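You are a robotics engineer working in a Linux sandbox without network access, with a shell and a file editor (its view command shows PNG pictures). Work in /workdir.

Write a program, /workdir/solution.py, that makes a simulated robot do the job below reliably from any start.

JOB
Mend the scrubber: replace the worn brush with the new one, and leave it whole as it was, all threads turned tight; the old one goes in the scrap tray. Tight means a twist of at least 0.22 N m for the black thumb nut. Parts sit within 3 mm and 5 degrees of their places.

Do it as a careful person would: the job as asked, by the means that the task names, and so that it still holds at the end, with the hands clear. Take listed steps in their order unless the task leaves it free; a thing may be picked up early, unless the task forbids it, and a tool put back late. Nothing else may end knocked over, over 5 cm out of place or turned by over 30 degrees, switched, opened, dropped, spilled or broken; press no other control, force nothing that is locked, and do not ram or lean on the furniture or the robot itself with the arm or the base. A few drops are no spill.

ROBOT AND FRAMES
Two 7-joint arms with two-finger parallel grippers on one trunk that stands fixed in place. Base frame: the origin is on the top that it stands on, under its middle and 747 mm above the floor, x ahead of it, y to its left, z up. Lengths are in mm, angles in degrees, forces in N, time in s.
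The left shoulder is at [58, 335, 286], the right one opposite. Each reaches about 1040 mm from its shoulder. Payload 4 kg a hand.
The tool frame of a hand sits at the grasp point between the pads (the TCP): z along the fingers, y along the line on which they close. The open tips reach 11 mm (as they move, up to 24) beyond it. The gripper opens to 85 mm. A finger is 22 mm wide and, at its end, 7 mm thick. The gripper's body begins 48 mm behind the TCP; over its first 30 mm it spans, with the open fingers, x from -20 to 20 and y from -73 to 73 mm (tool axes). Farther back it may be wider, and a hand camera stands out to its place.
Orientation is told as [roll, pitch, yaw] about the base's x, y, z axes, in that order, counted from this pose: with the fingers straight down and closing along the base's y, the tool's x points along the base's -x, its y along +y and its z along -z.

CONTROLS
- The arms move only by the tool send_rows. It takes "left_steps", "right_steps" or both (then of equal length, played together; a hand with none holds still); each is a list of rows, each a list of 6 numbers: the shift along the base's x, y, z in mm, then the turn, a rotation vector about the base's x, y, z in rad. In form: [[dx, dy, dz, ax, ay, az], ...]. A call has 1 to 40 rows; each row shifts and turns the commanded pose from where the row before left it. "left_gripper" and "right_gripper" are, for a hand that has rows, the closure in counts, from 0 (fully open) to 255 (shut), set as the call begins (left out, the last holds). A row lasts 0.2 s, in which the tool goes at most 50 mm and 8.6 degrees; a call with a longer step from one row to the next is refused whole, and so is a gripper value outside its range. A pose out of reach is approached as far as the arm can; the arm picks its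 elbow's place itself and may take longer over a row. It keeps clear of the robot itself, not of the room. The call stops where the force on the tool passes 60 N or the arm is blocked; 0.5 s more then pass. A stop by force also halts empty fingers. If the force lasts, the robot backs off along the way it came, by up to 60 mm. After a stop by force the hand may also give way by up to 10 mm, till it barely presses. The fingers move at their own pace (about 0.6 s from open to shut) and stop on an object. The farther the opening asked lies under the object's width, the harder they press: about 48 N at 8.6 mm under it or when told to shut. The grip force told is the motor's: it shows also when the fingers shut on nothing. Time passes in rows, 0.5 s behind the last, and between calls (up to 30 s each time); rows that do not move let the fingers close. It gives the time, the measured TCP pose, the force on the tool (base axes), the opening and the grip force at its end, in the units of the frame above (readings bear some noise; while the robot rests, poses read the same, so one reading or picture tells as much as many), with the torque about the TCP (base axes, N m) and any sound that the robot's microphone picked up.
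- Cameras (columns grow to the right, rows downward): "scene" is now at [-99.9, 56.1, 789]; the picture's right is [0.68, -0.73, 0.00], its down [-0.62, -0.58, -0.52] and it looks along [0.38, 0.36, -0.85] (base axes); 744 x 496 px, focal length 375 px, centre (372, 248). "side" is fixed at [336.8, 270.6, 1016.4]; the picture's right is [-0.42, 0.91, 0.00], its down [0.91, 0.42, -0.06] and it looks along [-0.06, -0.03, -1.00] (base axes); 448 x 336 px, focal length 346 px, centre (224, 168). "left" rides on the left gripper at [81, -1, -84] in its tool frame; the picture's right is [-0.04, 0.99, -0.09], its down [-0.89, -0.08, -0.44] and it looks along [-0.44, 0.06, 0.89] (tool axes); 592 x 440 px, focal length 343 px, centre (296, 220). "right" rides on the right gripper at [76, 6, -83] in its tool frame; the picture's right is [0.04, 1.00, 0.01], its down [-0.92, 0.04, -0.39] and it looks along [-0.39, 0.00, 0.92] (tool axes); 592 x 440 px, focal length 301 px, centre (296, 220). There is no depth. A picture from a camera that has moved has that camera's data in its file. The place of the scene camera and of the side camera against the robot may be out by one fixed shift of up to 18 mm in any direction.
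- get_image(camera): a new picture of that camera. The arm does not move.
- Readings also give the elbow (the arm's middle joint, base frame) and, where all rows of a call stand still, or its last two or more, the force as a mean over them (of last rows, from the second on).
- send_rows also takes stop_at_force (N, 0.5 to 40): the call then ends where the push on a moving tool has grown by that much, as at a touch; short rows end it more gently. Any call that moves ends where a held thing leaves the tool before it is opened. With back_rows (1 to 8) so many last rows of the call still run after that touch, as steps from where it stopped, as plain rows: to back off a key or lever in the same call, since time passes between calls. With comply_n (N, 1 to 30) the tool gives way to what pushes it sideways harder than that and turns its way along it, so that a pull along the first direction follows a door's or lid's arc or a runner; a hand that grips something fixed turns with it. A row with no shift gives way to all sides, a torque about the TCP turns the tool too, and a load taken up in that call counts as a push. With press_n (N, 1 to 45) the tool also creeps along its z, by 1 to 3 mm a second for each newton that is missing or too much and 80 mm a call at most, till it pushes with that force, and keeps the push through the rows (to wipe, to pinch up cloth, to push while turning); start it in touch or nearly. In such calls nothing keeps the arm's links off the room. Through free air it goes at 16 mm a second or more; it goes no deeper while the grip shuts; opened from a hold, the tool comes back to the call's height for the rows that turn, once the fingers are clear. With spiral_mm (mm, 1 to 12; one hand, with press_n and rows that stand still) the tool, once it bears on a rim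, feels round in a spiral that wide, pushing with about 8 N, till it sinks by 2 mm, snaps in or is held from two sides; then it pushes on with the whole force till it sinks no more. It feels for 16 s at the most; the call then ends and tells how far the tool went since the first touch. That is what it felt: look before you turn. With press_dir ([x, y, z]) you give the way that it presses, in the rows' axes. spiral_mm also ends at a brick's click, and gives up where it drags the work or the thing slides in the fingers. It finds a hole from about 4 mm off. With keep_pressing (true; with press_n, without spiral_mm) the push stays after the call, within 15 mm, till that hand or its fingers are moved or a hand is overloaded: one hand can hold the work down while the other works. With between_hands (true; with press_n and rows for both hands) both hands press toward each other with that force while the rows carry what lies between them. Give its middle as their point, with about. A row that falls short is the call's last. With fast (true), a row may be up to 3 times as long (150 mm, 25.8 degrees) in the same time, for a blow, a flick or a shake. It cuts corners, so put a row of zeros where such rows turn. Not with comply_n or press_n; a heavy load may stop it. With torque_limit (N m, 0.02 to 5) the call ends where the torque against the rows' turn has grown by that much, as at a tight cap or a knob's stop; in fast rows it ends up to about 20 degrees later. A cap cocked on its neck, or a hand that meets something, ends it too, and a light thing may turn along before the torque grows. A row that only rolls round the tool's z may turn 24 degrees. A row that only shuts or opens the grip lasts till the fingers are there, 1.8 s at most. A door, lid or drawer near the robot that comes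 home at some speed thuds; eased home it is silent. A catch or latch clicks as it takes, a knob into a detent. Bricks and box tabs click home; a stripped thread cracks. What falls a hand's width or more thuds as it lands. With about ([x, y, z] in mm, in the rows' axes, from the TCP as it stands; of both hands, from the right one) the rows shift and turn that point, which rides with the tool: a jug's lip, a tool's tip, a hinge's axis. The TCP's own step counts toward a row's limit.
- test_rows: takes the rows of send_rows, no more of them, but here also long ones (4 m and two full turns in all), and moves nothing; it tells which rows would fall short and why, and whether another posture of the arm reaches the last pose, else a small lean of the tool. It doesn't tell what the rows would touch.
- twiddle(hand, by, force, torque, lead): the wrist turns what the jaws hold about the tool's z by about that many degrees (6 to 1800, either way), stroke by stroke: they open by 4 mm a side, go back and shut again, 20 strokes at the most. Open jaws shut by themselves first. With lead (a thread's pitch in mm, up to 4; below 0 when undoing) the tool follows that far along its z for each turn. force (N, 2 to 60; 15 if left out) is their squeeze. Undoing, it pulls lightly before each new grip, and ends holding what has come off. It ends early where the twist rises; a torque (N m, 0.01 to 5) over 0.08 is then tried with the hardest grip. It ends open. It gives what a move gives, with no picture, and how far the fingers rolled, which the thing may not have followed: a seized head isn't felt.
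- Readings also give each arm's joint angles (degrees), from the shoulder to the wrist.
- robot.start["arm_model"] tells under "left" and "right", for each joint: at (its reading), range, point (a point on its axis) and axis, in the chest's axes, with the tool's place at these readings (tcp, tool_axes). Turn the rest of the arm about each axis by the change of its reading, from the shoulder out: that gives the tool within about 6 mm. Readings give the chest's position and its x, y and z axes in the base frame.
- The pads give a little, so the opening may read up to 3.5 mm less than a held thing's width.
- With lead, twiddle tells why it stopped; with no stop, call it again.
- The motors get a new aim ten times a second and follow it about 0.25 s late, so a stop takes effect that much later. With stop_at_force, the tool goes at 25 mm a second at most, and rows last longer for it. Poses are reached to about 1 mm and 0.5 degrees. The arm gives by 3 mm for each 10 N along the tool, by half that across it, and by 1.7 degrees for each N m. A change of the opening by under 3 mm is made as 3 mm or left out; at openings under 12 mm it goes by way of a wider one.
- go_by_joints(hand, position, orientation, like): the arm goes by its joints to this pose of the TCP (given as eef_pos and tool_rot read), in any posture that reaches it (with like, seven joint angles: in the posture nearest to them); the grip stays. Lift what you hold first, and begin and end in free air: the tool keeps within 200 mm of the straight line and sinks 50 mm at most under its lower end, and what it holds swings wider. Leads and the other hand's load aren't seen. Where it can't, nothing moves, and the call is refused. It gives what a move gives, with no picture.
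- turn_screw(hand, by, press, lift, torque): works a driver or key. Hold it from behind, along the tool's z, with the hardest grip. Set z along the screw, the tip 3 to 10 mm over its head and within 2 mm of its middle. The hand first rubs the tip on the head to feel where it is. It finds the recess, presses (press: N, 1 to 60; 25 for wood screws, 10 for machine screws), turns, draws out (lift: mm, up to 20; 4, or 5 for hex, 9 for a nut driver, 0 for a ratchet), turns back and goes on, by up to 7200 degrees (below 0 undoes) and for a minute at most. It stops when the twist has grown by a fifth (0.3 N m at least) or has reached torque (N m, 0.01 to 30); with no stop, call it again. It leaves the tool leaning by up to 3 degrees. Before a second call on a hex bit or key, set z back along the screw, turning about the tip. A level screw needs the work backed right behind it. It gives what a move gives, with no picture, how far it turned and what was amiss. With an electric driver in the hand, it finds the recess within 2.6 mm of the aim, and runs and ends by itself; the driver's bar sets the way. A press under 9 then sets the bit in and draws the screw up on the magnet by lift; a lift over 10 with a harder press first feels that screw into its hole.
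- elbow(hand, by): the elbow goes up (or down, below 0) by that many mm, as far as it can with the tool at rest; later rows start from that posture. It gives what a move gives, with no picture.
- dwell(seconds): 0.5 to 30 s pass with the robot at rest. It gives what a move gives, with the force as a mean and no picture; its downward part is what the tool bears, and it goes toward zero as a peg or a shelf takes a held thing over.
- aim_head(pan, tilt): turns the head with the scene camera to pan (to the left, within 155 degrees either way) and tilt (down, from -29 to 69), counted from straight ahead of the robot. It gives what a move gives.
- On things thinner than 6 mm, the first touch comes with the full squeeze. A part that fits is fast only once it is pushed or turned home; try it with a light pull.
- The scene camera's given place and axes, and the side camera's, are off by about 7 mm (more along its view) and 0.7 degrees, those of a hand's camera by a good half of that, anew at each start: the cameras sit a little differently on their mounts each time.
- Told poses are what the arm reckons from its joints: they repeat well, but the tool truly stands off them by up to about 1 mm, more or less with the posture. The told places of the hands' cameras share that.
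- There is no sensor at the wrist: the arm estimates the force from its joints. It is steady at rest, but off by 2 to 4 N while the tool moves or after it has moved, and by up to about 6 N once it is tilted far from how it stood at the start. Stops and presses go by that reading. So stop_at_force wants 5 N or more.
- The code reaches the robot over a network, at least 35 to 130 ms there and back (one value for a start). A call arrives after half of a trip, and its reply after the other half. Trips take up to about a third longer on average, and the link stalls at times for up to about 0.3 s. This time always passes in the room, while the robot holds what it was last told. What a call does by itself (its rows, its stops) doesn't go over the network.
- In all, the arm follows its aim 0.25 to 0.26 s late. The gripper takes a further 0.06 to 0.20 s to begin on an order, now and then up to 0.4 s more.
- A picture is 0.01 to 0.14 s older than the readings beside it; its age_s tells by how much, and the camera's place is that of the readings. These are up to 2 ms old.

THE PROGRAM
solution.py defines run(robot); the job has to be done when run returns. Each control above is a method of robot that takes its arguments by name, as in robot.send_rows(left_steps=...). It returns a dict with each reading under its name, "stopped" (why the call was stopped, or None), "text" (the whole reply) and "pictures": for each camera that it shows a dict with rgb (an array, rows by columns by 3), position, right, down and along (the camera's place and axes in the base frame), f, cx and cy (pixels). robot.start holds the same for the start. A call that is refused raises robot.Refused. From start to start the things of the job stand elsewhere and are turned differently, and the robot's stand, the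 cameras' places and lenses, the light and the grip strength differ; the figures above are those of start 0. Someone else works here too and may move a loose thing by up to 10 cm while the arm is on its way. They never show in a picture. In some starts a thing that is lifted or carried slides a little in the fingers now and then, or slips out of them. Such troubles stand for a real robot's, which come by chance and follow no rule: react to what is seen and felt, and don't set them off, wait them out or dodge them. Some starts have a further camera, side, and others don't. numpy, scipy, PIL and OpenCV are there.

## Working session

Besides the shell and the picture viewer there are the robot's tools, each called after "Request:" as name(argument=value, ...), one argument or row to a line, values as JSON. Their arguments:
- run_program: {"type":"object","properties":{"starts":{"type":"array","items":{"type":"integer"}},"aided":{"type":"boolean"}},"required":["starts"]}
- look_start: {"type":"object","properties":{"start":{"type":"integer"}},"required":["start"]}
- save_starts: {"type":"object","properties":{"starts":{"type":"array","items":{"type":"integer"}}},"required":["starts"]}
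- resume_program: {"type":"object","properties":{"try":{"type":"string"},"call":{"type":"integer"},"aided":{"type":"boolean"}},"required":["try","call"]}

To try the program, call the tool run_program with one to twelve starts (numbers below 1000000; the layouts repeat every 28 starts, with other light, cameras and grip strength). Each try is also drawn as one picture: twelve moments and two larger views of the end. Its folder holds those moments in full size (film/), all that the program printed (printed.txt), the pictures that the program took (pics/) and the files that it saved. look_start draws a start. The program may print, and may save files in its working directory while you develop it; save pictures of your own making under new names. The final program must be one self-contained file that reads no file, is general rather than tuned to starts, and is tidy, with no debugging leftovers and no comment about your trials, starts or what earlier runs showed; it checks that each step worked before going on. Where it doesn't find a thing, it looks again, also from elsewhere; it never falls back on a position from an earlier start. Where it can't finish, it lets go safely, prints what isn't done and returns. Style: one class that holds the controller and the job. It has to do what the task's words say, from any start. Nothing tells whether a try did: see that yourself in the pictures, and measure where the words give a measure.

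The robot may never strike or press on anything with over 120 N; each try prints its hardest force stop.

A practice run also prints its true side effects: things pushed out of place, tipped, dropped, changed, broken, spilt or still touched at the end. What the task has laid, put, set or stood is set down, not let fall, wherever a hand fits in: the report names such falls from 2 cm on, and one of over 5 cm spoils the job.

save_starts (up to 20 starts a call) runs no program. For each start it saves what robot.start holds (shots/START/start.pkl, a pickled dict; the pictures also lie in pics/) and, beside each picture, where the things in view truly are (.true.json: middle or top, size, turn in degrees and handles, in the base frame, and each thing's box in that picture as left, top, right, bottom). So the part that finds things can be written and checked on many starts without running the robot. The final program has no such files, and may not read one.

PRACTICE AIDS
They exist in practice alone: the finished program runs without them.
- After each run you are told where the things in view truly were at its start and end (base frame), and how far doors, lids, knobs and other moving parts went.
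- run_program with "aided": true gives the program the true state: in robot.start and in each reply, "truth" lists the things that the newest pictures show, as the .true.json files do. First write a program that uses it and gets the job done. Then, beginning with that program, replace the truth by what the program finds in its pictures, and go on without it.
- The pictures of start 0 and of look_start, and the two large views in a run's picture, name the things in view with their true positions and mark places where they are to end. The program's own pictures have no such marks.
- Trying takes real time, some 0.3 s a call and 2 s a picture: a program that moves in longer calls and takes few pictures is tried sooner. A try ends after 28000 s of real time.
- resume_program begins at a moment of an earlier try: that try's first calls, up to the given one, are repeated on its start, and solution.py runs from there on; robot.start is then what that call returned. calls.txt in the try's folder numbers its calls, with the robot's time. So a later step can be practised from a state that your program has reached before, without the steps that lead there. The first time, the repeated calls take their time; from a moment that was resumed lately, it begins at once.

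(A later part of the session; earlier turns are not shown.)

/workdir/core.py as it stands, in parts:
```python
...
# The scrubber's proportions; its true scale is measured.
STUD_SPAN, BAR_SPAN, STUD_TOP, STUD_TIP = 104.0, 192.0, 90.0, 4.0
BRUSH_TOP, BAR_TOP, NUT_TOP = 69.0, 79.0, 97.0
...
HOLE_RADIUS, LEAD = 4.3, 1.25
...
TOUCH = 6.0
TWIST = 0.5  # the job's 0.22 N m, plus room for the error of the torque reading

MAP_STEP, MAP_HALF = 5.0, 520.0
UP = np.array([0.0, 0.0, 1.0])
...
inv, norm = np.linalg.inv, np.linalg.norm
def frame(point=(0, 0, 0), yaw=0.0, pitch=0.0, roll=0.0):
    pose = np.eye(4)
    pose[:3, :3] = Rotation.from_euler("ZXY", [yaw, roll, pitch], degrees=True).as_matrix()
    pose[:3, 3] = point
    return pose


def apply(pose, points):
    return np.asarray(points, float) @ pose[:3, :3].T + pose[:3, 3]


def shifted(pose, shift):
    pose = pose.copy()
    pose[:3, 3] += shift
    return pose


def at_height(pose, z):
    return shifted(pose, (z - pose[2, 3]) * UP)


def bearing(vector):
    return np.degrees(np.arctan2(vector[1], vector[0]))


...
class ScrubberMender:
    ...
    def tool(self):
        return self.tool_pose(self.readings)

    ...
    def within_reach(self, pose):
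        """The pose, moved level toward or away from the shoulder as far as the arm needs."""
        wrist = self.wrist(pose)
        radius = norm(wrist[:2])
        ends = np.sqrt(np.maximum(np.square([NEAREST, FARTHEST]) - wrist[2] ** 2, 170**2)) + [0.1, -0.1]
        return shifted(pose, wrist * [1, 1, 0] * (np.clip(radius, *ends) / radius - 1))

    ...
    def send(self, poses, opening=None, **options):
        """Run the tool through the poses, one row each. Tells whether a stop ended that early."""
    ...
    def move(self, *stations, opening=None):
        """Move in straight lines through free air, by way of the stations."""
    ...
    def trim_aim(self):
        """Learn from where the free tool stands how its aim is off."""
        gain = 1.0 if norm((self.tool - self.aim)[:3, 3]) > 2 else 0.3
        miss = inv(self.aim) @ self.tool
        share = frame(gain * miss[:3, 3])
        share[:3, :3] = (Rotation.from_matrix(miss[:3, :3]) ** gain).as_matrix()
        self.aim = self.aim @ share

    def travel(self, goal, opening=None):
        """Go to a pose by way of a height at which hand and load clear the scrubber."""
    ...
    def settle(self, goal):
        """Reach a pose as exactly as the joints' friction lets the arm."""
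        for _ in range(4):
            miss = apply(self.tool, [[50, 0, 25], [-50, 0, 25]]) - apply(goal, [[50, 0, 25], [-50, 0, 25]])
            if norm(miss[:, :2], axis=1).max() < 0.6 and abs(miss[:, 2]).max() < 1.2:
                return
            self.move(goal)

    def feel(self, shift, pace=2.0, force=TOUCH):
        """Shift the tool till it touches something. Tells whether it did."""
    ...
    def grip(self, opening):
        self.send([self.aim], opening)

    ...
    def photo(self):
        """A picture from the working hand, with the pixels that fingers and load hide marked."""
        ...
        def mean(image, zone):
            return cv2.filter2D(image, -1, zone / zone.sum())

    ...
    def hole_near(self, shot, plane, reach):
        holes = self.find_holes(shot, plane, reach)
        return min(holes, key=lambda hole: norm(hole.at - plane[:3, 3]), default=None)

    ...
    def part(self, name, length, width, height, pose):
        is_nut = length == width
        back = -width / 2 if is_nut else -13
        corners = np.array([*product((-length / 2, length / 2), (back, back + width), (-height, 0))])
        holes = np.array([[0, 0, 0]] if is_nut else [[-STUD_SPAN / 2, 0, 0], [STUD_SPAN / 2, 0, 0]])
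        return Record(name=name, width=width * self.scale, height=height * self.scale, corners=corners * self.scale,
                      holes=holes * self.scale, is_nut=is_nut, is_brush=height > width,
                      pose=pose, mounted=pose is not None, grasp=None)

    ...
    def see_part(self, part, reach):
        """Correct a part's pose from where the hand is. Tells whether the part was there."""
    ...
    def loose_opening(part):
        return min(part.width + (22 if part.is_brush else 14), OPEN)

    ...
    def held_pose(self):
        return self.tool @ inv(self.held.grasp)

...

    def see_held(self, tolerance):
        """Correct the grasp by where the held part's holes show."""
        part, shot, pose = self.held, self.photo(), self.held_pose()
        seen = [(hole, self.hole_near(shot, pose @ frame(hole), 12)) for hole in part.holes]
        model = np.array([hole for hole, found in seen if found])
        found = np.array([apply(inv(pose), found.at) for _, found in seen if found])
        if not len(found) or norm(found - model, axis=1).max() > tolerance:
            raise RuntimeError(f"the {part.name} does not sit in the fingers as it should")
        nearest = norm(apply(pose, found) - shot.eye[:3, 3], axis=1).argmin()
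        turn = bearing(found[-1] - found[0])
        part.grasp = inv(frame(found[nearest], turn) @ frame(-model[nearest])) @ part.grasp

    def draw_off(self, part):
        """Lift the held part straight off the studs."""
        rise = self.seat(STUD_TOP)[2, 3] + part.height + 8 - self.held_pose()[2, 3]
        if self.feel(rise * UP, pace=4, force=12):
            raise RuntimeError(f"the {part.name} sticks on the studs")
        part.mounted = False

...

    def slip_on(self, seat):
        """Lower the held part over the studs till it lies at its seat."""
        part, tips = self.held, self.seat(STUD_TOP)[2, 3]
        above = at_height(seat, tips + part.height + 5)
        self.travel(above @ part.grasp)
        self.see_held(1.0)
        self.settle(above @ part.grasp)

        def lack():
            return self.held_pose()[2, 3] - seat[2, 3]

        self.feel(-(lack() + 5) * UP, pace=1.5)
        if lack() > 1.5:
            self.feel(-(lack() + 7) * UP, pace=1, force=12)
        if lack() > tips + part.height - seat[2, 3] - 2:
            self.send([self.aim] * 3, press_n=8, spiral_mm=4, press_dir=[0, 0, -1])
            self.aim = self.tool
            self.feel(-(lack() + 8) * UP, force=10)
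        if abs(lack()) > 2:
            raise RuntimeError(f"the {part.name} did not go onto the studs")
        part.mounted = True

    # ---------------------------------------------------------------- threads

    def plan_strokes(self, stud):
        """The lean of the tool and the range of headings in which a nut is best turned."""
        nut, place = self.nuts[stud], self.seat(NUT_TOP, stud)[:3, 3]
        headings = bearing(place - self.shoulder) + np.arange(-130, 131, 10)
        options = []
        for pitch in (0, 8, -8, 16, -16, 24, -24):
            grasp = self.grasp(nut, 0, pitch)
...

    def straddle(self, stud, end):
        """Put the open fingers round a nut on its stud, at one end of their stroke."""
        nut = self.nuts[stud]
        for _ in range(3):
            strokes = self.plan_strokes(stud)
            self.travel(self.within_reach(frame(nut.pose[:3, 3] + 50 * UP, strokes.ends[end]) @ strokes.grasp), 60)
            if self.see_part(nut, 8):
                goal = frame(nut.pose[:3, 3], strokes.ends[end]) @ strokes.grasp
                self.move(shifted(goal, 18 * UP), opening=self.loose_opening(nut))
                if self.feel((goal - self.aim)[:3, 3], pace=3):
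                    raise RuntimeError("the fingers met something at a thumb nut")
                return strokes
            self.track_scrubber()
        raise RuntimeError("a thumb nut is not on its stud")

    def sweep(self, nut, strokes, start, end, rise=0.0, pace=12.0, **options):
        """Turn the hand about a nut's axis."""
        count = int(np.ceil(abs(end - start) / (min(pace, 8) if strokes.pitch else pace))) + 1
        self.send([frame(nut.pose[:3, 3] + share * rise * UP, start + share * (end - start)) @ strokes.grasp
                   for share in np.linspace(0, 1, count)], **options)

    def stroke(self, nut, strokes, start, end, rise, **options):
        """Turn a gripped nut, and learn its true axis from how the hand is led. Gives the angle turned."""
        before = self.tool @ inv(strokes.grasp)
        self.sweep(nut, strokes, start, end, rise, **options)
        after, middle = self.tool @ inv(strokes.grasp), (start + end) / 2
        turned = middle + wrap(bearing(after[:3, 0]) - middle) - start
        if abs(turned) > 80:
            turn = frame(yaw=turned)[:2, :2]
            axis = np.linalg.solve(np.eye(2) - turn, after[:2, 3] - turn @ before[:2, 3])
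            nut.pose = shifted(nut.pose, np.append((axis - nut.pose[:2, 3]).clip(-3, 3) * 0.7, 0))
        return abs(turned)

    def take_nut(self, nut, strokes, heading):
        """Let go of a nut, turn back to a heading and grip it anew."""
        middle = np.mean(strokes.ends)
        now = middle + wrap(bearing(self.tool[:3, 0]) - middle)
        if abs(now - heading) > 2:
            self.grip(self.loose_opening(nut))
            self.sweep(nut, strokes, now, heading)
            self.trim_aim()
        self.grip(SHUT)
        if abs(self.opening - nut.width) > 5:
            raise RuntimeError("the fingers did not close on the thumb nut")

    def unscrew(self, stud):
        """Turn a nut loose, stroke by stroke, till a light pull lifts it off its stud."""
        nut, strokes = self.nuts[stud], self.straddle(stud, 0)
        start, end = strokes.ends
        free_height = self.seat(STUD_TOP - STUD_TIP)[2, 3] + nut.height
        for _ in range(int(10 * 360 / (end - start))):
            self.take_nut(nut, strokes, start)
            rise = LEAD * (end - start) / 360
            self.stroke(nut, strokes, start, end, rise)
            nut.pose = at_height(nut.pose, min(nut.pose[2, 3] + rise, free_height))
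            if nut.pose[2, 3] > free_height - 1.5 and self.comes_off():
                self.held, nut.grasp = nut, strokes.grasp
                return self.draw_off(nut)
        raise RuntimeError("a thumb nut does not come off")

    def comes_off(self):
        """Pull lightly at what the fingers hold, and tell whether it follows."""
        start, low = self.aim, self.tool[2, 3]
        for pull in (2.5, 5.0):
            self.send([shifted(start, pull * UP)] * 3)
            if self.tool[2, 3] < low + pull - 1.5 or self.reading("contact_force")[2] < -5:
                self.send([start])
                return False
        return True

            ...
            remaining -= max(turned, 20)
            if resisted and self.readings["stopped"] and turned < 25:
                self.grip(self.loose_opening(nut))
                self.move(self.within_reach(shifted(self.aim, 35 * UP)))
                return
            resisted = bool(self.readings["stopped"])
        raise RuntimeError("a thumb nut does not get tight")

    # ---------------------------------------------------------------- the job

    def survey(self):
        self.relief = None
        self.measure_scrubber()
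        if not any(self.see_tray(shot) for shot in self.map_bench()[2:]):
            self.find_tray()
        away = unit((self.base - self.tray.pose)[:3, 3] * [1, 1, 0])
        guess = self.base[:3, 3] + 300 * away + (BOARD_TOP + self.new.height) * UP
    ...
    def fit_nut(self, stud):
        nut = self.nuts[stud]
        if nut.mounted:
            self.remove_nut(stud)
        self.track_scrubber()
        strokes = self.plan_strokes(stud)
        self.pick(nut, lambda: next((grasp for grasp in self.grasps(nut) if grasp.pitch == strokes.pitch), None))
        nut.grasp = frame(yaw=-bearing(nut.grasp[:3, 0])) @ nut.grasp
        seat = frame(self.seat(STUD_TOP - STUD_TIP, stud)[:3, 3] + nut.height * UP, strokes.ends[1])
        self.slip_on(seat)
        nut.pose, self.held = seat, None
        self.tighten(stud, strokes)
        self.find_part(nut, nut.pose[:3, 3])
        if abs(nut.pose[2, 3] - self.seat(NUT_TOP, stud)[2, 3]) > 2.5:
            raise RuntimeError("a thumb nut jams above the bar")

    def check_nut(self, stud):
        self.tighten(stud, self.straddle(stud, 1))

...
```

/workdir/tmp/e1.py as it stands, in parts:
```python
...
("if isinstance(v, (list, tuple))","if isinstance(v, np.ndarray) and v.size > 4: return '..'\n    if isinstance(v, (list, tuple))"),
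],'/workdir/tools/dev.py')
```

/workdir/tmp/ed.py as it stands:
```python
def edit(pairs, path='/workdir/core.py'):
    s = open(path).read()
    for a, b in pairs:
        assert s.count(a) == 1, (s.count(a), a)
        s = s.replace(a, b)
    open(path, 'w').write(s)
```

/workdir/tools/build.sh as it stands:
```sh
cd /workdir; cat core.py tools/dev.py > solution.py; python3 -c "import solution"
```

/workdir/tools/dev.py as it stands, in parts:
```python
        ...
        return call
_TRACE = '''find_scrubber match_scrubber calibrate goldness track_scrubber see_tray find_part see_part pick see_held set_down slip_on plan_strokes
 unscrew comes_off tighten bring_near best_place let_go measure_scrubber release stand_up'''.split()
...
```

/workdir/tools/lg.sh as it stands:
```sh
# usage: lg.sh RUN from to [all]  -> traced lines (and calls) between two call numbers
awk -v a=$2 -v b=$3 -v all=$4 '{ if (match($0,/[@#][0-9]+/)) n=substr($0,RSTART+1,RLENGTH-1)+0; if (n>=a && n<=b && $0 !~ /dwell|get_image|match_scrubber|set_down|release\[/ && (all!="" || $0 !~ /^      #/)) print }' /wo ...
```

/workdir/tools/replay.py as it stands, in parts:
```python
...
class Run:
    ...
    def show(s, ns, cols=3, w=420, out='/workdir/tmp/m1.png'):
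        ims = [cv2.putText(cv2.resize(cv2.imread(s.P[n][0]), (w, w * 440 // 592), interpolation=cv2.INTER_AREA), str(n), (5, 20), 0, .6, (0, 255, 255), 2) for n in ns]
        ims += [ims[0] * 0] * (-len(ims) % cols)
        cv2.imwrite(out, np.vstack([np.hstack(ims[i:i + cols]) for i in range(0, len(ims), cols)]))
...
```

```bash
cd /workdir && cat > tools/calls.py <<'E'
import re,glob
def calls(run):
    out={}; tr=[]
    for l in open(glob.glob('/workdir/runs/%s/log.txt'%run)[0]):
        m=re.match(r'\s+#(\d+) t(\d+) (.*?) (\[[-\d., ]+\]) (\[[-\d., ]+\]) F(\[.*?\]) T([-\d.]+) w([\d.]+) ff(-?\d+) q(\[.*?\])(.*)',l)
        if m: out[int(m[1])]=dict(t=int(m[2]),a=m[3],p=eval(m[4]),r=eval(m[5]),F=eval(m[6]),T=float(m[7]),w=float(m[8]),ff=int(m[9]),q=eval(m[10]),x=m[11].strip())
        m=re.match(r'\s*@(\d+) (.*)',l)
        if m: tr.append((int(m[1]),m[2]))
    return out,tr
E
cat > tmp/b.py <<'E'
import sys; sys.path.insert(0,'/workdir/tools')
from calls import *
for run in ('010_start28','010_start31','010_start36'):
    C,tr=calls(run); s=''
    for n,t in tr:
        if t.startswith('comes_off'):
            k=n
            while C[k]['a'] in('[3]','[1]'): k-=1
            s+=' | '+' '.join('%.1f/%.0f'%(C[j]['p'][2]-C[k]['p'][2],C[j]['F'][2]) for j in range(k+1,n+1) if C[j]['a']=='[3]')
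    print(run,s)
C,tr=calls('010_start36')
for n in C:
    if C[n]['a'].startswith('[0.5') and C[n]['x']: print(n,round(C[n-1]['r'][2]-C[n]['r'][2]),C[n-1]['T'],C[n]['T'],end='; ')
E
python3 tmp/b.py
```

```text
010_start28  | 0.3/-10 | 0.0/-12 | 0.0/-11 | 0.0/-9 | 2.3/2 4.7/2 | 0.4/-9 | 0.0/-4 | 2.7/1 4.4/0
010_start31  | 0.0/-9 | 0.0/-6 | 0.0/-6 | 0.0/-10 | 2.1/-1 5.2/-0 | 0.0/-6 | 0.0/-6 | 0.0/-5 | 0.0/-5 | 0.0/-4 | 1.9/0 5.2/0 | 0.0/-10 | 0.0/-6 | 0.0/-5 | 0.0/-7 | 0.0/-5 | 1.9/0 4.3/-0
010_start36  | 0.0/-8 | 0.0/-8 | 0.1/-10 | 1.9/-1 5.0/-2 | 0.1/-6 | 0.1/-12 | 0.0/-10 | 0.0/-11 | 2.8/0 5.0/-0
423 3 -0.03 -0.14; 427 1 0.04 -0.21; 524 12 -0.22 -0.28; 528 11 -0.17 -0.52; 546 41 0.1 -0.19; 550 14 0.01 -0.24; 559 23 0.06 -0.36; 563 2 -0.07 -0.15; 
```

```bash
cd /workdir && cat > tmp/e4.py <<'E'
from ed import edit
s=open('/workdir/core.py').read()
def between(a,b): 
    i=s.index(a); return s[i:s.index(b,i)]
edit([
('pose=pose, mounted=pose is not None, grasp=None)','pose=pose, mounted=pose is not None, grasp=None)'),
(between('    def see_held','    def draw_off'),'''    def see_held(self, tolerance):
        """Correct the grasp by where the held part's holes show."""
        part, shot, pose = self.held, self.photo(), self.held_pose()
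        seen = [(hole, self.hole_near(shot, pose @ frame(hole), 12)) for hole in part.holes]
        model = np.array([hole for hole, found in seen if found])
        found = np.array([apply(inv(pose), found.at) for _, found in seen if found])
        if len(found):
            nearest = norm(apply(pose, found) - shot.eye[:3, 3], axis=1).argmin()
            misses = norm(found - model, axis=1)
            if misses[nearest] < tolerance and misses.max() < tolerance + 2:
                turn = bearing(found[-1] - found[0])
                part.grasp = inv(frame(found[nearest], turn) @ frame(-model[nearest])) @ part.grasp
                return
        raise RuntimeError(f"the {part.name} does not sit in the fingers as it should")

'''),
(between('    def slip_on','    # ---------------------------------------------------------------- threads'),'''    def offer(self, seat):
        """Line the held part up over its seat, and lower it till it bears. Gives the height it still lacks."""
        part = self.held
        above = at_height(seat, self.seat(STUD_TOP)[2, 3] + part.height + 6)
        self.move(above @ part.grasp)
        self.see_held(1.2)
        self.settle(above @ part.grasp)
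        self.feel(-(self.lack(seat) + 7) * UP, pace=1.5)
        if self.lack(seat) > 1.5:
            self.feel(-(self.lack(seat) + 7) * UP, pace=1, force=12)
        return self.lack(seat)

    def lack(self, seat):
        return self.held_pose()[2, 3] - seat[2, 3]

    def grope(self, seat):
        """Feel round with a part that bears on the studs' tips, till it sinks."""
        self.send([self.aim] * 3, press_n=8, spiral_mm=3, press_dir=[0, 0, -1])
        self.aim = self.tool
        self.feel(-(self.lack(seat) + 9) * UP, force=10)

    def slip_on(self, seat):
        """Lower the held brush or bar over the studs till it lies at its seat."""
        part = self.held
        self.travel(at_height(seat, self.seat(STUD_TOP)[2, 3] + part.height + 32) @ part.grasp)
        if self.offer(seat) > self.seat(STUD_TOP)[2, 3] + part.height - seat[2, 3] - 4:
            self.grope(seat)
        if abs(self.lack(seat)) > 3:
            raise RuntimeError(f"the {part.name} did not go onto the studs")
        part.mounted = True

'''),
('''            if nut.pose[2, 3] > free_height - 1.5 and self.comes_off():''','''            if nut.pose[2, 3] > free_height - 3 and self.comes_off():'''),
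('int(10 * 360 /','int(12 * 360 /'),
('90.0, 4.0','90.0, 3.0'),
(between('        start, low = self.aim, self.tool[2, 3]','    # ---------------------------------------------------------------- the job'),'''        start = at_height(self.aim, self.tool[2, 3])
        for pull in (2.5, 5.0):
            self.send([shifted(start, pull * UP)] * 3)
            if self.tool[2, 3] < start[2, 3] + pull - 1.7:
                self.send([start])
                return False
        return True

    def start_thread(self, stud, strokes):
        """Set the held nut on its stud, give it a first turn, and pull to see that the thread has caught."""
        nut, (end, start) = self.held, strokes.ends
        seat = frame(self.seat(STUD_TOP - STUD_TIP, stud)[:3, 3] + nut.height * UP, start)
        self.travel(frame(seat[:3, 3] + 35 * UP, (start + end) / 2) @ nut.grasp)
        for groping in (False, True):
            if abs(self.offer(seat)) > 7:
                break
            if groping:
                self.grope(seat)
            nut.pose, strokes.grasp = frame(self.held_pose()[:3, 3], start), nut.grasp
            self.stroke(nut, strokes, start, end, press=1.5, torque_limit=TWIST)
            if not self.comes_off():
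                nut.mounted, self.held = True, None
                return
        raise RuntimeError("a thumb nut did not catch its thread")

    def tighten(self, stud, strokes):
        """Turn a nut down till it resists with the full twist, and does so again in two fresh grips."""
        nut, (end, start) = self.nuts[stud], strokes.ends
        home, proofs = self.seat(NUT_TOP, stud)[2, 3], 0
        remaining = 360 * (nut.pose[2, 3] - home) / LEAD
        while proofs < 3:
            if remaining < -2000:
                raise RuntimeError("a thumb nut does not get tight")
            self.take_nut(nut, strokes, start)
            twist = TWIST if remaining > -900 else SLIPPERY_TWIST
            turned = self.stroke(nut, strokes, start, start - 40 if proofs else end, press=0.5,
                                 pace=4 if proofs else 9, torque_limit=twist)
            nut.pose = at_height(nut.pose, max(nut.pose[2, 3], home))
            remaining -= max(turned, 20)
            proofs = proofs + 1 if self.readings["stopped"] else 0
        self.grip(self.loose_opening(nut))
        self.move(self.within_reach(shifted(self.aim, 35 * UP)))

'''),
("TWIST = 0.5  # the job's 0.22 N m, plus room for the error of the torque reading",
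 "TWIST = 0.5  # the job's 0.22 N m, plus room for the error of the torque reading\nSLIPPERY_TWIST = 0.33  # for pads that slip short of that"),
(between('    def sweep','    def stroke'),'''    def sweep(self, nut, strokes, start, end, rise=0.0, press=0.0, pace=12.0, **options):
        """Turn the hand about a nut's axis, aiming lower by press."""
        count = int(np.ceil(abs(end - start) / (min(pace, 8) if strokes.pitch else pace))) + 1
        self.send([frame(nut.pose[:3, 3] + (share * rise - press) * UP, start + share * (end - start)) @ strokes.grasp
                   for share in np.linspace(0, 1, count)], **options)

'''),
('def stroke(self, nut, strokes, start, end, rise, **options):','def stroke(self, nut, strokes, start, end, **options):'),
('self.sweep(nut, strokes, start, end, rise, **options)','self.sweep(nut, strokes, start, end, LEAD * (end - start) / 360, **options)'),
('''        return abs(turned)
''','''        nut.pose = shifted(nut.pose, LEAD * turned / 360 * UP)
        return abs(turned)
'''),
('''            rise = LEAD * (end - start) / 360
            self.stroke(nut, strokes, start, end, rise)
            nut.pose = at_height(nut.pose, min(nut.pose[2, 3] + rise, free_height))
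''','''            self.stroke(nut, strokes, start, end)
            nut.pose = at_height(nut.pose, min(nut.pose[2, 3], free_height))
'''),
('''        if abs(now - heading) > 2:
            self.grip(self.loose_opening(nut))
            self.sweep(nut, strokes, now, heading)
            self.trim_aim()
''','''        if self.opening < nut.width + 5:
            self.grip(self.loose_opening(nut))
        self.sweep(nut, strokes, now, heading)
        self.trim_aim()
'''),
(between('    def straddle','                if self.feel((goal - self.aim)[:3, 3], pace=3):'),'''    def straddle(self, stud):
        """Put the open fingers round a nut on its stud, midway in their stroke."""
        nut = self.nuts[stud]
        for _ in range(3):
            strokes = self.plan_strokes(stud)
            heading = np.mean(strokes.ends)
            self.travel(self.within_reach(frame(nut.pose[:3, 3] + 50 * UP, heading) @ strokes.grasp), 60)
            if self.see_part(nut, 8):
                goal = frame(nut.pose[:3, 3], heading) @ strokes.grasp
                self.move(shifted(goal, 18 * UP), opening=self.loose_opening(nut))
'''),
('self.straddle(stud, 0)','self.straddle(stud)'),('self.straddle(stud, 1)','self.straddle(stud)'),
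(between('        seat = frame(self.seat(STUD_TOP - STUD_TIP, stud)','        self.tighten(stud, strokes)'),'''        self.start_thread(stud, strokes)
'''),
('self.seat(NUT_TOP, stud)[2, 3]) > 2.5:','self.seat(NUT_TOP, stud)[2, 3]) > 3.5:'),
])
edit([("slip_on plan_strokes","slip_on offer grope start_thread plan_strokes")],'/workdir/tools/dev.py')
E
cd tmp && python3 e4.py && cd .. && sh tools/build.sh
```

```text
(no output)
```

Request:
run_program(
  starts=[56,61,42],
)

```text
start 56: the program ran to its end; ended at 1578 s after 875 calls; force stops 0; side effects: scrub base on the floor; scrub brush right on the floor; scrub brush left on the floor; picture: runs/011_start56/film.png
truly, at the start (base frame, mm): scrubber base middle [289.0, 346.0, 36.0], turned 62.0 degrees; new brush middle [275.0, 683.0, 28.0], turned 101.0 degrees; clamp bar middle [247.0, 266.0, 63.0], turned 62.0 degrees; side brush middle [326.0, 415.0, 31.0], turned -118.0 degrees; clamp bar middle [332.0, 426.0, 63.0], turned -118.0 degrees; black thumb nut middle [290.0, 243.0, 78.0], turned -59.0 degrees; black thumb nut middle [203.0, 289.0, 77.0], turned 107.0 degrees; black thumb nut middle [376.0, 403.0, 76.0], turned 62.0 degrees; black thumb nut middle [289.0, 449.0, 76.0], turned 62.0 degrees; worn brush middle [250.0, 272.0, 31.0], turned 62.0 degrees; scrub scrap top [184.0, 132.0, -3.0], turned 62.0 degrees; scrap tray middle [184.0, 132.0, 10.0], turned 62.0 degrees; spares board middle [303.0, 664.0, -3.0], turned 53.0 degrees
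truly, at the end (base frame, mm): scrubber base middle [581.0, 57.0, -704.0], turned 162.0 degrees; new brush middle [655.0, 34.0, -709.0], turned 162.0 degrees; clamp bar middle [667.0, 30.0, -677.0], turned 162.0 degrees; side brush middle [505.0, 80.0, -709.0], turned -17.0 degrees; clamp bar middle [494.0, 83.0, -677.0], turned -19.0 degrees; black thumb nut middle [682.0, 76.0, -664.0], turned -127.0 degrees; black thumb nut middle [652.0, -18.0, -664.0], turned 179.0 degrees; black thumb nut middle [509.0, 131.0, -664.0], turned 164.0 degrees; black thumb nut middle [479.0, 37.0, -664.0], turned 163.0 degrees; worn brush middle [178.0, 119.0, 25.0], turned 57.0 degrees; scrub scrap top [171.0, 125.0, -3.0], turned 57.0 degrees; spares board middle [303.0, 664.0, -3.0], turned 53.0 degrees; scrap tray middle [171.0, 125.0, 10.0], turned 57.0 degrees
Mishap: the new brush was not found.
Mishap: the new brush was not found.
Mishap: the fingers did not close on the thumb nut.
Mishap: the scrubber was not found again.
Mishap: the scrubber was not found again.
Mishap: the scrubber was not found again.
Mishap: the scrubber was not found again.
Not done: fit and tighten the second nut; check that the third nut is tight; check that the fourth nut is tight.

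start 61: the program ran to its end; ended at 674 s after 455 calls; force stops 0; side effects: none; picture: runs/011_start61/film.png
truly, at the start (base frame, mm): scrubber base middle [520.0, -498.0, 43.0], turned -43.0 degrees; new brush middle [778.0, -681.0, 34.0], turned -108.0 degrees; clamp bar middle [444.0, -429.0, 74.0], turned -43.0 degrees; side brush middle [584.0, -557.0, 37.0], turned 137.0 degrees; clamp bar middle [595.0, -567.0, 73.0], turned 137.0 degrees; black thumb nut middle [407.0, -469.0, 90.0], turned 74.0 degrees; black thumb nut middle [482.0, -388.0, 90.0], turned 77.0 degrees; black thumb nut middle [557.0, -607.0, 88.0], turned -43.0 degrees; black thumb nut middle [632.0, -526.0, 88.0], turned -43.0 degrees; worn brush middle [450.0, -434.0, 37.0], turned -43.0 degrees; scrub scrap top [278.0, -336.0, -1.0], turned -34.0 degrees; scrap tray middle [278.0, -336.0, 10.0], turned -34.0 degrees
truly, at the end (base frame, mm): scrubber base middle [520.0, -498.0, 43.0], turned -43.0 degrees; new brush middle [778.0, -681.0, 34.0], turned -108.0 degrees; clamp bar middle [444.0, -429.0, 74.0], turned -43.0 degrees; side brush middle [584.0, -557.0, 37.0], turned 137.0 degrees; clamp bar middle [595.0, -567.0, 73.0], turned 137.0 degrees; black thumb nut middle [407.0, -469.0, 90.0], turned 74.0 degrees; black thumb nut middle [482.0, -388.0, 90.0], turned 77.0 degrees; black thumb nut middle [557.0, -607.0, 88.0], turned -43.0 degrees; black thumb nut middle [632.0, -526.0, 88.0], turned -43.0 degrees; worn brush middle [450.0, -434.0, 37.0], turned -43.0 degrees; scrub scrap top [278.0, -336.0, -1.0], turned -34.0 degrees
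Mishap: the new brush was not found.
Mishap: the new brush was not found.
Mishap: the new brush was not found.
Mishap: the arm did not get there (out of reach).
Mishap while letting go: the arm did not get there (out of reach).
Mishap while letting go: the arm did not get there (out of reach).
Mishap: the arm did not get there (out of reach).
Mishap while letting go: the arm did not get there (out of reach).
Mishap while letting go: the arm did not get there (out of reach).
Not done: find the scrubber, the tray and the new brush; take off the first nut; take off the second nut; take off the clamp bar; put the worn brush in the tray; fit the new brush; fit the clamp bar; fit and tighten the first nut; fit and tighten the second nut; check that the third nut is tight; check that the fourth nut is tight.

start 42: the program ran to its end; ended at 1390 s after 778 calls; force stops 0; side effects: none; picture: runs/011_start42/film.png
truly, at the start (base frame, mm): scrubber base middle [567.0, -543.0, 42.0], turned -31.0 degrees; new brush middle [837.0, -681.0, 34.0], turned 63.0 degrees; clamp bar middle [489.0, -496.0, 70.0], turned -31.0 degrees; side brush middle [634.0, -585.0, 37.0], turned 149.0 degrees; clamp bar middle [645.0, -591.0, 70.0], turned 149.0 degrees; black thumb nut middle [463.0, -538.0, 84.0], turned 5.0 degrees; black thumb nut middle [515.0, -453.0, 83.0], turned -31.0 degrees; black thumb nut middle [619.0, -634.0, 83.0], turned -31.0 degrees; black thumb nut middle [671.0, -549.0, 83.0], turned -31.0 degrees; worn brush middle [494.0, -499.0, 37.0], turned -31.0 degrees; scrub scrap top [346.0, -352.0, 3.0], turned -34.0 degrees; scrap tray middle [346.0, -352.0, 14.0], turned -34.0 degrees; yellow t-shirt middle [214.0, 7.0, 25.0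], its own corners (two of the hem, then the upper outer ends) [[230.0, 18.0, 0.0], [163.0, 22.0, 0.0], [121.0, 24.0, 4.0], [311.0, 22.0, 0.0]], the middle of its top edge [118.0, 71.0, 0.0], 24% lying open
truly, at the end (base frame, mm): scrubber base middle [567.0, -543.0, 42.0], turned -31.0 degrees; new brush middle [837.0, -681.0, 34.0], turned 63.0 degrees; clamp bar middle [489.0, -496.0, 70.0], turned -31.0 degrees; side brush middle [634.0, -585.0, 37.0], turned 149.0 degrees; clamp bar middle [645.0, -591.0, 70.0], turned 149.0 degrees; black thumb nut middle [463.0, -538.0, 84.0], turned 5.0 degrees; black thumb nut middle [515.0, -453.0, 83.0], turned -31.0 degrees; black thumb nut middle [619.0, -634.0, 83.0], turned -31.0 degrees; black thumb nut middle [671.0, -549.0, 83.0], turned -31.0 degrees; worn brush middle [494.0, -499.0, 37.0], turned -31.0 degrees; scrub scrap top [346.0, -352.0, 3.0], turned -34.0 degrees; spares board middle [828.0, -708.0, 3.0], turned -36.0 degrees; boot scrubber leaflet middle [772.0, -273.0, 122.0], turned -37.0 degrees
Mishap: the new brush was not found.
Mishap: the new brush was not found.
Mishap: the new brush was not found.
Mishap: the new brush was not found.
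Mishap: the new brush was not found.
Not done: find the scrubber, the tray and the new brush; take off the first nut; take off the second nut; take off the clamp bar; put the worn brush in the tray; fit the new brush; fit the clamp bar; fit and tighten the first nut; fit and tighten the second nut; check that the third nut is tight; check that the fourth nut is tight.
```

```bash
cd /workdir; W=140 sh tools/lg.sh 011_start56 0 900 | grep -v -E 'best_place|comes_off|goldness|let_go|Done|find_scrubber' | sed 's/see_part\[.*\] ->/see_part/; s/pick\[.*\] ->/pick/'; grep -c REFUSED runs/011*/log.txt; grep -h REFUSED runs/011*/log.txt | cut -c1-250 | sort | uniq -c | sort -rn | head
```

```text
@47 calibrate[..] ->  mount<-1.3 1.4 4.4 y0.2 t0.3>
@51 measure_scrubber[] ->  base<289.1 346.1 -7.1 y-28.1> s0.9463
@71 see_tray[shot] -> True <183.2 132.8 24.9 y151.9>[246. 156.   0.]
@113 Mishap: the new brush was not found.
@161 calibrate[..] ->  mount<-1.6 1.2 4.4 y0.2 t0.2>
@165 measure_scrubber[] ->  base<289.1 346.1 -7.1 y-28.1> s0.9466
@185 see_tray[shot] -> True <183.3 132.8 24.9 y151.9>[246. 156.   0.]
@227 Mishap: the new brush was not found.
@275 calibrate[..] ->  mount<-1.3 1.4 4.1 y0.2 t0.3>
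@279 measure_scrubber[] ->  base<289.1 346.2 -7.0 y-28.1> s0.9475
@299 see_tray[shot] -> True <183.9 132.5 25.0 y151.9>[248. 156.   0.]
@315 find_part[new brush,[421.63 615.31  55.95]] ->  new brush<277.0 671.3 56.5 y11.4>
@315 plan_strokes[0] -> {cost=9.52 grasp=<9.6 0.0 12.1 y0.0 t24.0> pitch=24 ends=[-75.94,44.06]} 
@321 see_part True nut<202.8 289.1 86.3 y0.0>
@387 unscrew[0] ->  nut<202.8 289.1 91.7 y0.0> seat<202.7 289.2 -7.0 y-28.2>
@398 see_part True nut<171.4 464.6 10.1 y39.7>
@403 track_scrubber[] ->  base<289.0 346.3 -7.0 y-28.2> s0.9475
@403 plan_strokes[1] -> {cost=4.62 grasp=<0.0 0.0 12.7 y0.0> pitch=0 ends=[-140.80,59.20]} 
@407 see_part True nut<289.5 242.8 86.7 y-0.1>
@445 unscrew[1] ->  nut<289.6 242.9 91.6 y-0.1> seat<289.5 242.8 -7.0 y-28.1>
@457 see_part True nut<373.9 493.6 10.1 y60.2>
@462 track_scrubber[] ->  base<288.8 346.5 -7.0 y-28.3> s0.9475
@464 track_scrubber[] ->  base<288.8 346.4 -7.0 y-28.3> s0.9475
@469 pick  clamp bar<245.7 266.3 67.8 y-28.3> grasp<3.5 0.0 18.5 y0.0 t8.0>
@480 see_part True clamp bar<177.5 -64.7 2.5 y0.2>
@486 track_scrubber[] ->  base<288.7 346.5 -7.0 y-28.3> s0.9475
@495 pick  worn brush<245.6 266.4 58.4 y-28.3> grasp<5.9 6.6 -0.8 y0.0 t16.0>
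@499 see_tray[shot] -> False 
@505 see_tray[shot] -> True <190.9 126.6 25.0 y151.7>[228. 160.   0.]
@516 see_part True worn brush<187.6 121.1 52.6 y-28.5>
@521 see_tray[shot] -> True <183.9 132.6 25.0 y-28.3>[246. 156.   0.]
@526 track_scrubber[] ->  base<288.8 346.6 -7.0 y-28.3> s0.9475
@531 see_part True new brush<277.6 671.1 55.8 y11.4>
@536 see_held[3] ->  moved<-0.2 -0.0 0.0 y-0.0>
@537 pick  new brush<277.6 671.1 55.8 y11.4> grasp<6.3 12.4 -2.0 y0.0 t16.0>
@544 see_held[1.20] ->  moved<-0.4 0.2 0.0 y-0.0>
@547 offer[<246.0 266.3 58.4 y-28.1>] -> -0.07 
@547 slip_on[<246.0 266.3 58.4 y-28.1>] ->  
@554 track_scrubber[] ->  base<288.9 346.4 -7.0 y-28.2> s0.9475
@560 see_part True clamp bar<177.5 -64.8 2.8 y0.2>
@567 see_held[3] ->  moved<-0.9 -0.1 0.0 y-0.2>
@568 pick  clamp bar<177.5 -64.8 2.8 y0.2> grasp<4.0 0.1 18.5 y0.2 t8.0>
@574 see_held[1.20] ->  moved<-0.5 -0.0 -0.0 y0.0>
@576 offer[<246.2 266.1 67.8 y-28.1>] -> 0.22 
@576 slip_on[<246.2 266.1 67.8 y-28.1>] ->  
@583 track_scrubber[] ->  base<289.1 346.4 -7.0 y-28.2> s0.9475
@583 plan_strokes[0] -> {cost=9.51 grasp=<9.6 0.0 12.1 y0.0 t24.0> pitch=24 ends=[-75.91,44.09]} 
@589 see_part True nut<171.6 464.5 10.1 y39.7>
@598 see_held[3] ->  moved<-0.2 0.0 0.0 y-0.0>
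@599 pick  nut<171.6 464.5 10.1 y39.7> grasp<9.2 3.2 11.9 y20.0 t24.0>
@606 see_held[1.20] ->  moved<-0.2 -0.0 -0.0 y-0.0>
@608 offer[<202.8 289.3 92.5 y44.1>] -> -1.61 
@611 start_thread[0,{cost=9.51 grasp=<9.6 0.0 12.1 y0.0 t24.0> pitch=24 ends=[-75.91,44.09]}] ->  
@689 tighten[0,{cost=9.51 grasp=<10.0 -0.1 11.9 y0.0 t24.0> pitch=24 ends=[-75.91,44.09]}] ->  
@700 find_part[nut<203.6 288.6 84.9 y44.1>,[203.61 288.63  84.9 ]] ->  nut<203.7 288.1 85.7 y0.0>
@704 track_scrubber[] ->  base<289.4 345.8 -7.0 y-27.8> s0.9475
@704 plan_strokes[1] -> {cost=4.56 grasp=<0.0 0.0 12.7 y0.0> pitch=0 ends=[-140.80,59.20]} 
@709 see_part True nut<374.0 493.4 10.1 y60.2>
@714 see_held[3] ->  moved<-0.1 -0.2 -0.0 y-0.0>
@715 pick  nut<374.0 493.4 10.1 y60.2> grasp<-0.2 0.2 12.6 y-20.0>
@721 see_held[1.20] ->  moved<-0.4 0.1 0.0 y-0.0>
@725 offer[<291.0 242.2 92.5 y59.2>] -> -1.63 
@728 start_thread[1,{cost=4.56 grasp=<0.0 0.0 12.7 y0.0> pitch=0 ends=[-140.80,59.20]}] ->  
@775 Mishap: the fingers did not close on the nut.
@777 plan_strokes[1] -> {cost=4.56 grasp=<0.0 0.0 12.7 y0.0> pitch=0 ends=[-140.80,59.20]} 
@781 see_part False nut<291.5 242.5 84.9 y59.2>
@800 Mishap: the scrubber was not found again.
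@802 plan_strokes[1] -> {cost=4.56 grasp=<0.0 0.0 12.7 y0.0> pitch=0 ends=[-140.80,59.20]} 
@806 see_part False nut<291.5 242.5 84.9 y59.2>
@824 Mishap: the scrubber was not found again.
@826 plan_strokes[1] -> {cost=4.56 grasp=<0.0 0.0 12.7 y0.0> pitch=0 ends=[-140.80,59.20]} 
@830 see_part False nut<291.5 242.5 84.9 y59.2>
@848 Mishap: the scrubber was not found again.
@850 plan_strokes[1] -> {cost=4.56 grasp=<0.0 0.0 12.7 y0.0> pitch=0 ends=[-140.80,59.20]} 
@854 see_part False nut<291.5 242.5 84.9 y59.2>
@873 Mishap: the scrubber was not found again.
@875 Not done: fit and tighten the second nut; check that the third nut is tight; check that the fourth nut is tight.
runs/011_start42/log.txt:0
runs/011_start56/log.txt:0
runs/011_start61/log.txt:0
```

```bash
cd /workdir && W=330 sh tools/lg.sh 011_start56 759 777 1 | grep '^#'| sed 's/ ff[0-9]*//';  W=130 sh tools/lg.sh 011_start56 715 732 1 | grep '^#'| sed 's/ ff[0-9]*//' | awk 'NR%2'; python3 - <<'E'
import sys; sys.path.insert(0,'/workdir/tools')
from calls import *
C,tr=calls('011_start56')
print([C[n]['q'][2] for n in C if 725<n<776 and C[n]['a'].startswith('[0.5')])
print([(n,C[n]['x'][:100]) for n in C if C[n]['x'] and not C[n]['x'].startswith("['stopped in row")][:8])
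E
```

```text
#759 t1389 [255,1] [291.3,243.1,97.7] [0.0,-0.1,-121.3] F[-2.3,1.0,0.1] T0.09 w28.3 q[32,16,14,140,-8,26,-70] 
#760 t1394 [0.5,24] [290.6,242.2,96.9] [0.0,0.0,38.6] F[-1.0,1.3,-1.2] T0.1 w28.3 q[-13,21,-42,138,30,29,88] 
#761 t1395 [128,1] [290.6,242.2,96.9] [0.0,0.0,38.6] F[-0.2,1.3,-1.4] T0.12 w42.0 q[-13,21,-42,138,30,29,88] 
#762 t1399 [18] [291.1,242.5,97.7] [0.2,0.1,-120.8] F[0.1,1.4,-2.0] T0.07 w42.0 q[32,15,14,140,-8,25,-70] 
#763 t1400 [255,1] [291.2,242.3,97.7] [0.1,0.1,-121.1] F[-0.7,2.0,-1.7] T0.07 w27.6 q[32,15,14,140,-8,26,-70] 
#764 t1407 [0.5,24] [291.4,242.6,97.0] [-0.1,0.2,39.1] F[-1.9,-0.2,0.3] T0.3 w28.1 q[-14,21,-42,138,30,29,88] 
#765 t1408 [128,1] [291.3,242.7,95.8] [-0.2,0.2,38.5] F[-1.8,0.1,-0.5] T0.1 w42.8 q[-14,22,-42,138,30,29,88] 
#766 t1412 [18] [291.3,242.7,97.5] [-0.1,0.1,-121.0] F[-0.6,-0.2,-1.6] T0.15 w42.8 q[32,16,13,139,-8,26,-70] 
#767 t1414 [255,1] [291.1,242.8,97.5] [-0.1,0.1,-121.2] F[-0.8,-0.2,-0.7] T0.09 w28.1 q[32,16,13,140,-8,26,-70] 
#768 t1419 [0.5,24] [291.7,241.8,97.0] [0.0,-0.1,38.6] F[-1.2,2.2,6.9] T0.21 w28.1 q[-13,21,-42,138,30,29,88] 
#769 t1420 [128,1] [290.7,242.5,95.8] [0.0,-0.1,38.6] F[0.4,0.6,-0.3] T0.09 w42.0 q[-13,21,-42,138,30,29,87] 
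#770 t1424 [18] [291.4,242.4,97.5] [0.0,-0.1,-121.2] F[-0.3,0.6,-1.2] T0.05 w42.0 q[31,16,13,140,-8,26,-70] 
#771 t1426 [255,1] [291.9,242.3,97.8] [0.1,-0.1,-121.5] F[1.9,-0.7,-1.6] T-0.18 w28.3 q[31,16,13,139,-8,26,-70] 
#772 t1430 [0.5,24] [291.1,242.5,96.7] [0.0,0.1,103.8] F[0.5,1.6,-0.4] T0.04 w0.0 q[1,18,-24,139,16,26,38] ['row 17: the held thing left the tool']
#773 t1431 [128,1] [291.4,242.5,96.6] [0.0,0.1,103.8] F[0.8,2.1,-0.7] T0.01 w42.4 q[1,18,-24,139,16,26,38] ['heard: thud,thud']
#774 t1434 [13] [291.9,242.3,97.4] [0.1,0.0,-120.6] F[-1.5,2.2,-1.7] T0.04 w42.8 q[32,16,13,140,-8,25,-70] 
#775 t1435 [255,1] [291.8,242.3,97.3] [0.1,0.1,-120.7] F[-1.5,2.2,-1.6] T0.04 w0.0 q[32,16,13,140,-8,25,-70] 
#776 t1436 [213,1] [291.8,242.3,97.3] [0.1,0.1,-120.7] F[-1.3,2.2,-1.8] T0.03 w13.9 q[32,16,13,140,-8,25,-70] 
#777 t1438 [3] [291.3,242.8,147.9] [0.2,0.1,-120.7] F[-1.7,1.8,-3.9] T-0.02 w13.9 q[35,7,16,135,-3,38,-76] 
#715 t1275 [2] [373.9,493.5,43.1] [0.2,-0.2,-139.8] F[0.7,1.0,-1.0] T-0.06 w27.6 q[-28,33,0,123,-1,24,-11] 
#717 t1278 go_by_joints [321.1,334.3,140.1] [0.0,0.0,168.7] F[0.7,2.2,-2.2] T0.07 w27.6 q[-2,10,-1,133,0,37,12] 
#719 t1283 [14] [290.9,243.0,113.5] [0.1,-0.2,-121.1] F[-0.5,0.9,0.8] T0.22 w27.6 q[34,12,16,138,-8,30,-70] 
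#723 t1288 [6.0,7] [291.5,242.8,106.9] [0.2,-0.2,-121.2] F[-1.3,1.4,-1.0] T0.08 w27.6 q[34,14,16,139,-8,28,-69] ['row 4']
#725 t1292 [12,6] [291.3,242.3,103.5] [0.2,-0.2,-121.2] F[-1.3,2.8,1.1] T0.14 w27.6 q[33,14,16,139,-9,27,-69] ['row 6']
#727 t1297 [3] [291.1,242.5,102.8] [0.3,-0.1,39.2] F[1.3,2.5,-5.6] T0.05 w27.6 q[-11,19,-39,138,25,30,93] 
#729 t1299 [128,1] [291.5,242.4,103.0] [-0.2,-0.2,39.2] F[0.0,0.7,0.1] T0.05 w42.4 q[-11,19,-39,138,25,29,93] 
#731 t1304 [255,1] [291.6,243.4,102.7] [-0.1,0.1,-120.9] F[-1.6,2.6,-1.0] T0.03 w28.1 q[32,15,14,139,-8,27,-71] 
[-39, -40, -40, -40, -41, -41, -42, -42, -42, -42, -42, -24]
[(773, "['heard: thud, thud']")]
```

```bash
cd /workdir && ls runs/011_start56/film; python3 - <<'E'
import sys; sys.path.insert(0,'/workdir/tools')
from calls import *
C,tr=calls('011_start56')
for n in C:
    if C[n]['a'].startswith('[0.5') and (660<n<690 or n>745): print(n,C[n]['t']-C[n-1]['t'],round(C[n-1]['r'][2]-C[n]['r'][2])%360,C[n-1]['T'],C[n]['T'],C[n+1]['T'],C[n]['F'],C[n]['p'],C[n]['x'][:20])
print([ (C[n]['T']) for n in C if 405<n<445 and C[n]['a']=='[18]' and C[n]['w']<35])
E
```

```text
00_0s.png
01_63s.png
02_103s.png
03_167s.png
04_245s.png
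05_388s.png
06_537s.png
07_781s.png
08_912s.png
09_1127s.png
10_1317s.png
11_1578s.png
663 3 120 0.14 0.08 0.08 [0.5, 1.2, -0.1] [206.1, 278.5, 96.9] 
667 3 60 0.08 0.0 -0.03 [-2.7, 2.0, 0.0] [213.2, 286.1, 96.8] ['stopped in row 9 (
671 3 40 0.14 0.23 0.16 [-3.0, 0.5, 4.7] [214.0, 289.2, 96.6] 
675 4 120 0.14 0.26 0.18 [1.6, -0.1, 2.6] [206.0, 278.5, 96.4] 
679 2 35 0.05 -0.05 0.18 [0.2, 2.1, -0.1] [213.3, 290.0, 96.6] ['stopped in row 7 (
683 2 12 0.19 -0.12 0.07 [-1.3, 0.3, -0.5] [212.1, 294.6, 96.5] ['stopped in row 5 (
687 2 12 0.43 -0.16 0.21 [-2.7, 0.0, -2.9] [212.8, 293.9, 96.9] ['stopped in row 5 (
748 5 200 0.11 0.05 0.07 [-1.5, 0.1, -1.2] [291.3, 242.4, 99.1] 
752 5 200 0.15 0.17 0.08 [-0.9, 2.4, 2.7] [291.3, 242.4, 98.8] 
756 5 200 0.07 0.02 0.07 [-1.1, 1.9, 2.0] [291.0, 242.4, 98.1] 
760 5 200 0.09 0.1 0.12 [-1.0, 1.3, -1.2] [290.6, 242.2, 96.9] 
764 7 200 0.07 0.3 0.1 [-1.9, -0.2, 0.3] [291.4, 242.6, 97.0] 
768 5 200 0.09 0.21 0.09 [-1.2, 2.2, 6.9] [291.7, 241.8, 97.0] 
772 4 135 -0.18 0.04 0.01 [0.5, 1.6, -0.4] [291.1, 242.5, 96.7] ['stopped in row 17 
[0.06, -0.02, 0.09, 0.02, -0.03, 0.07, -0.01]
```

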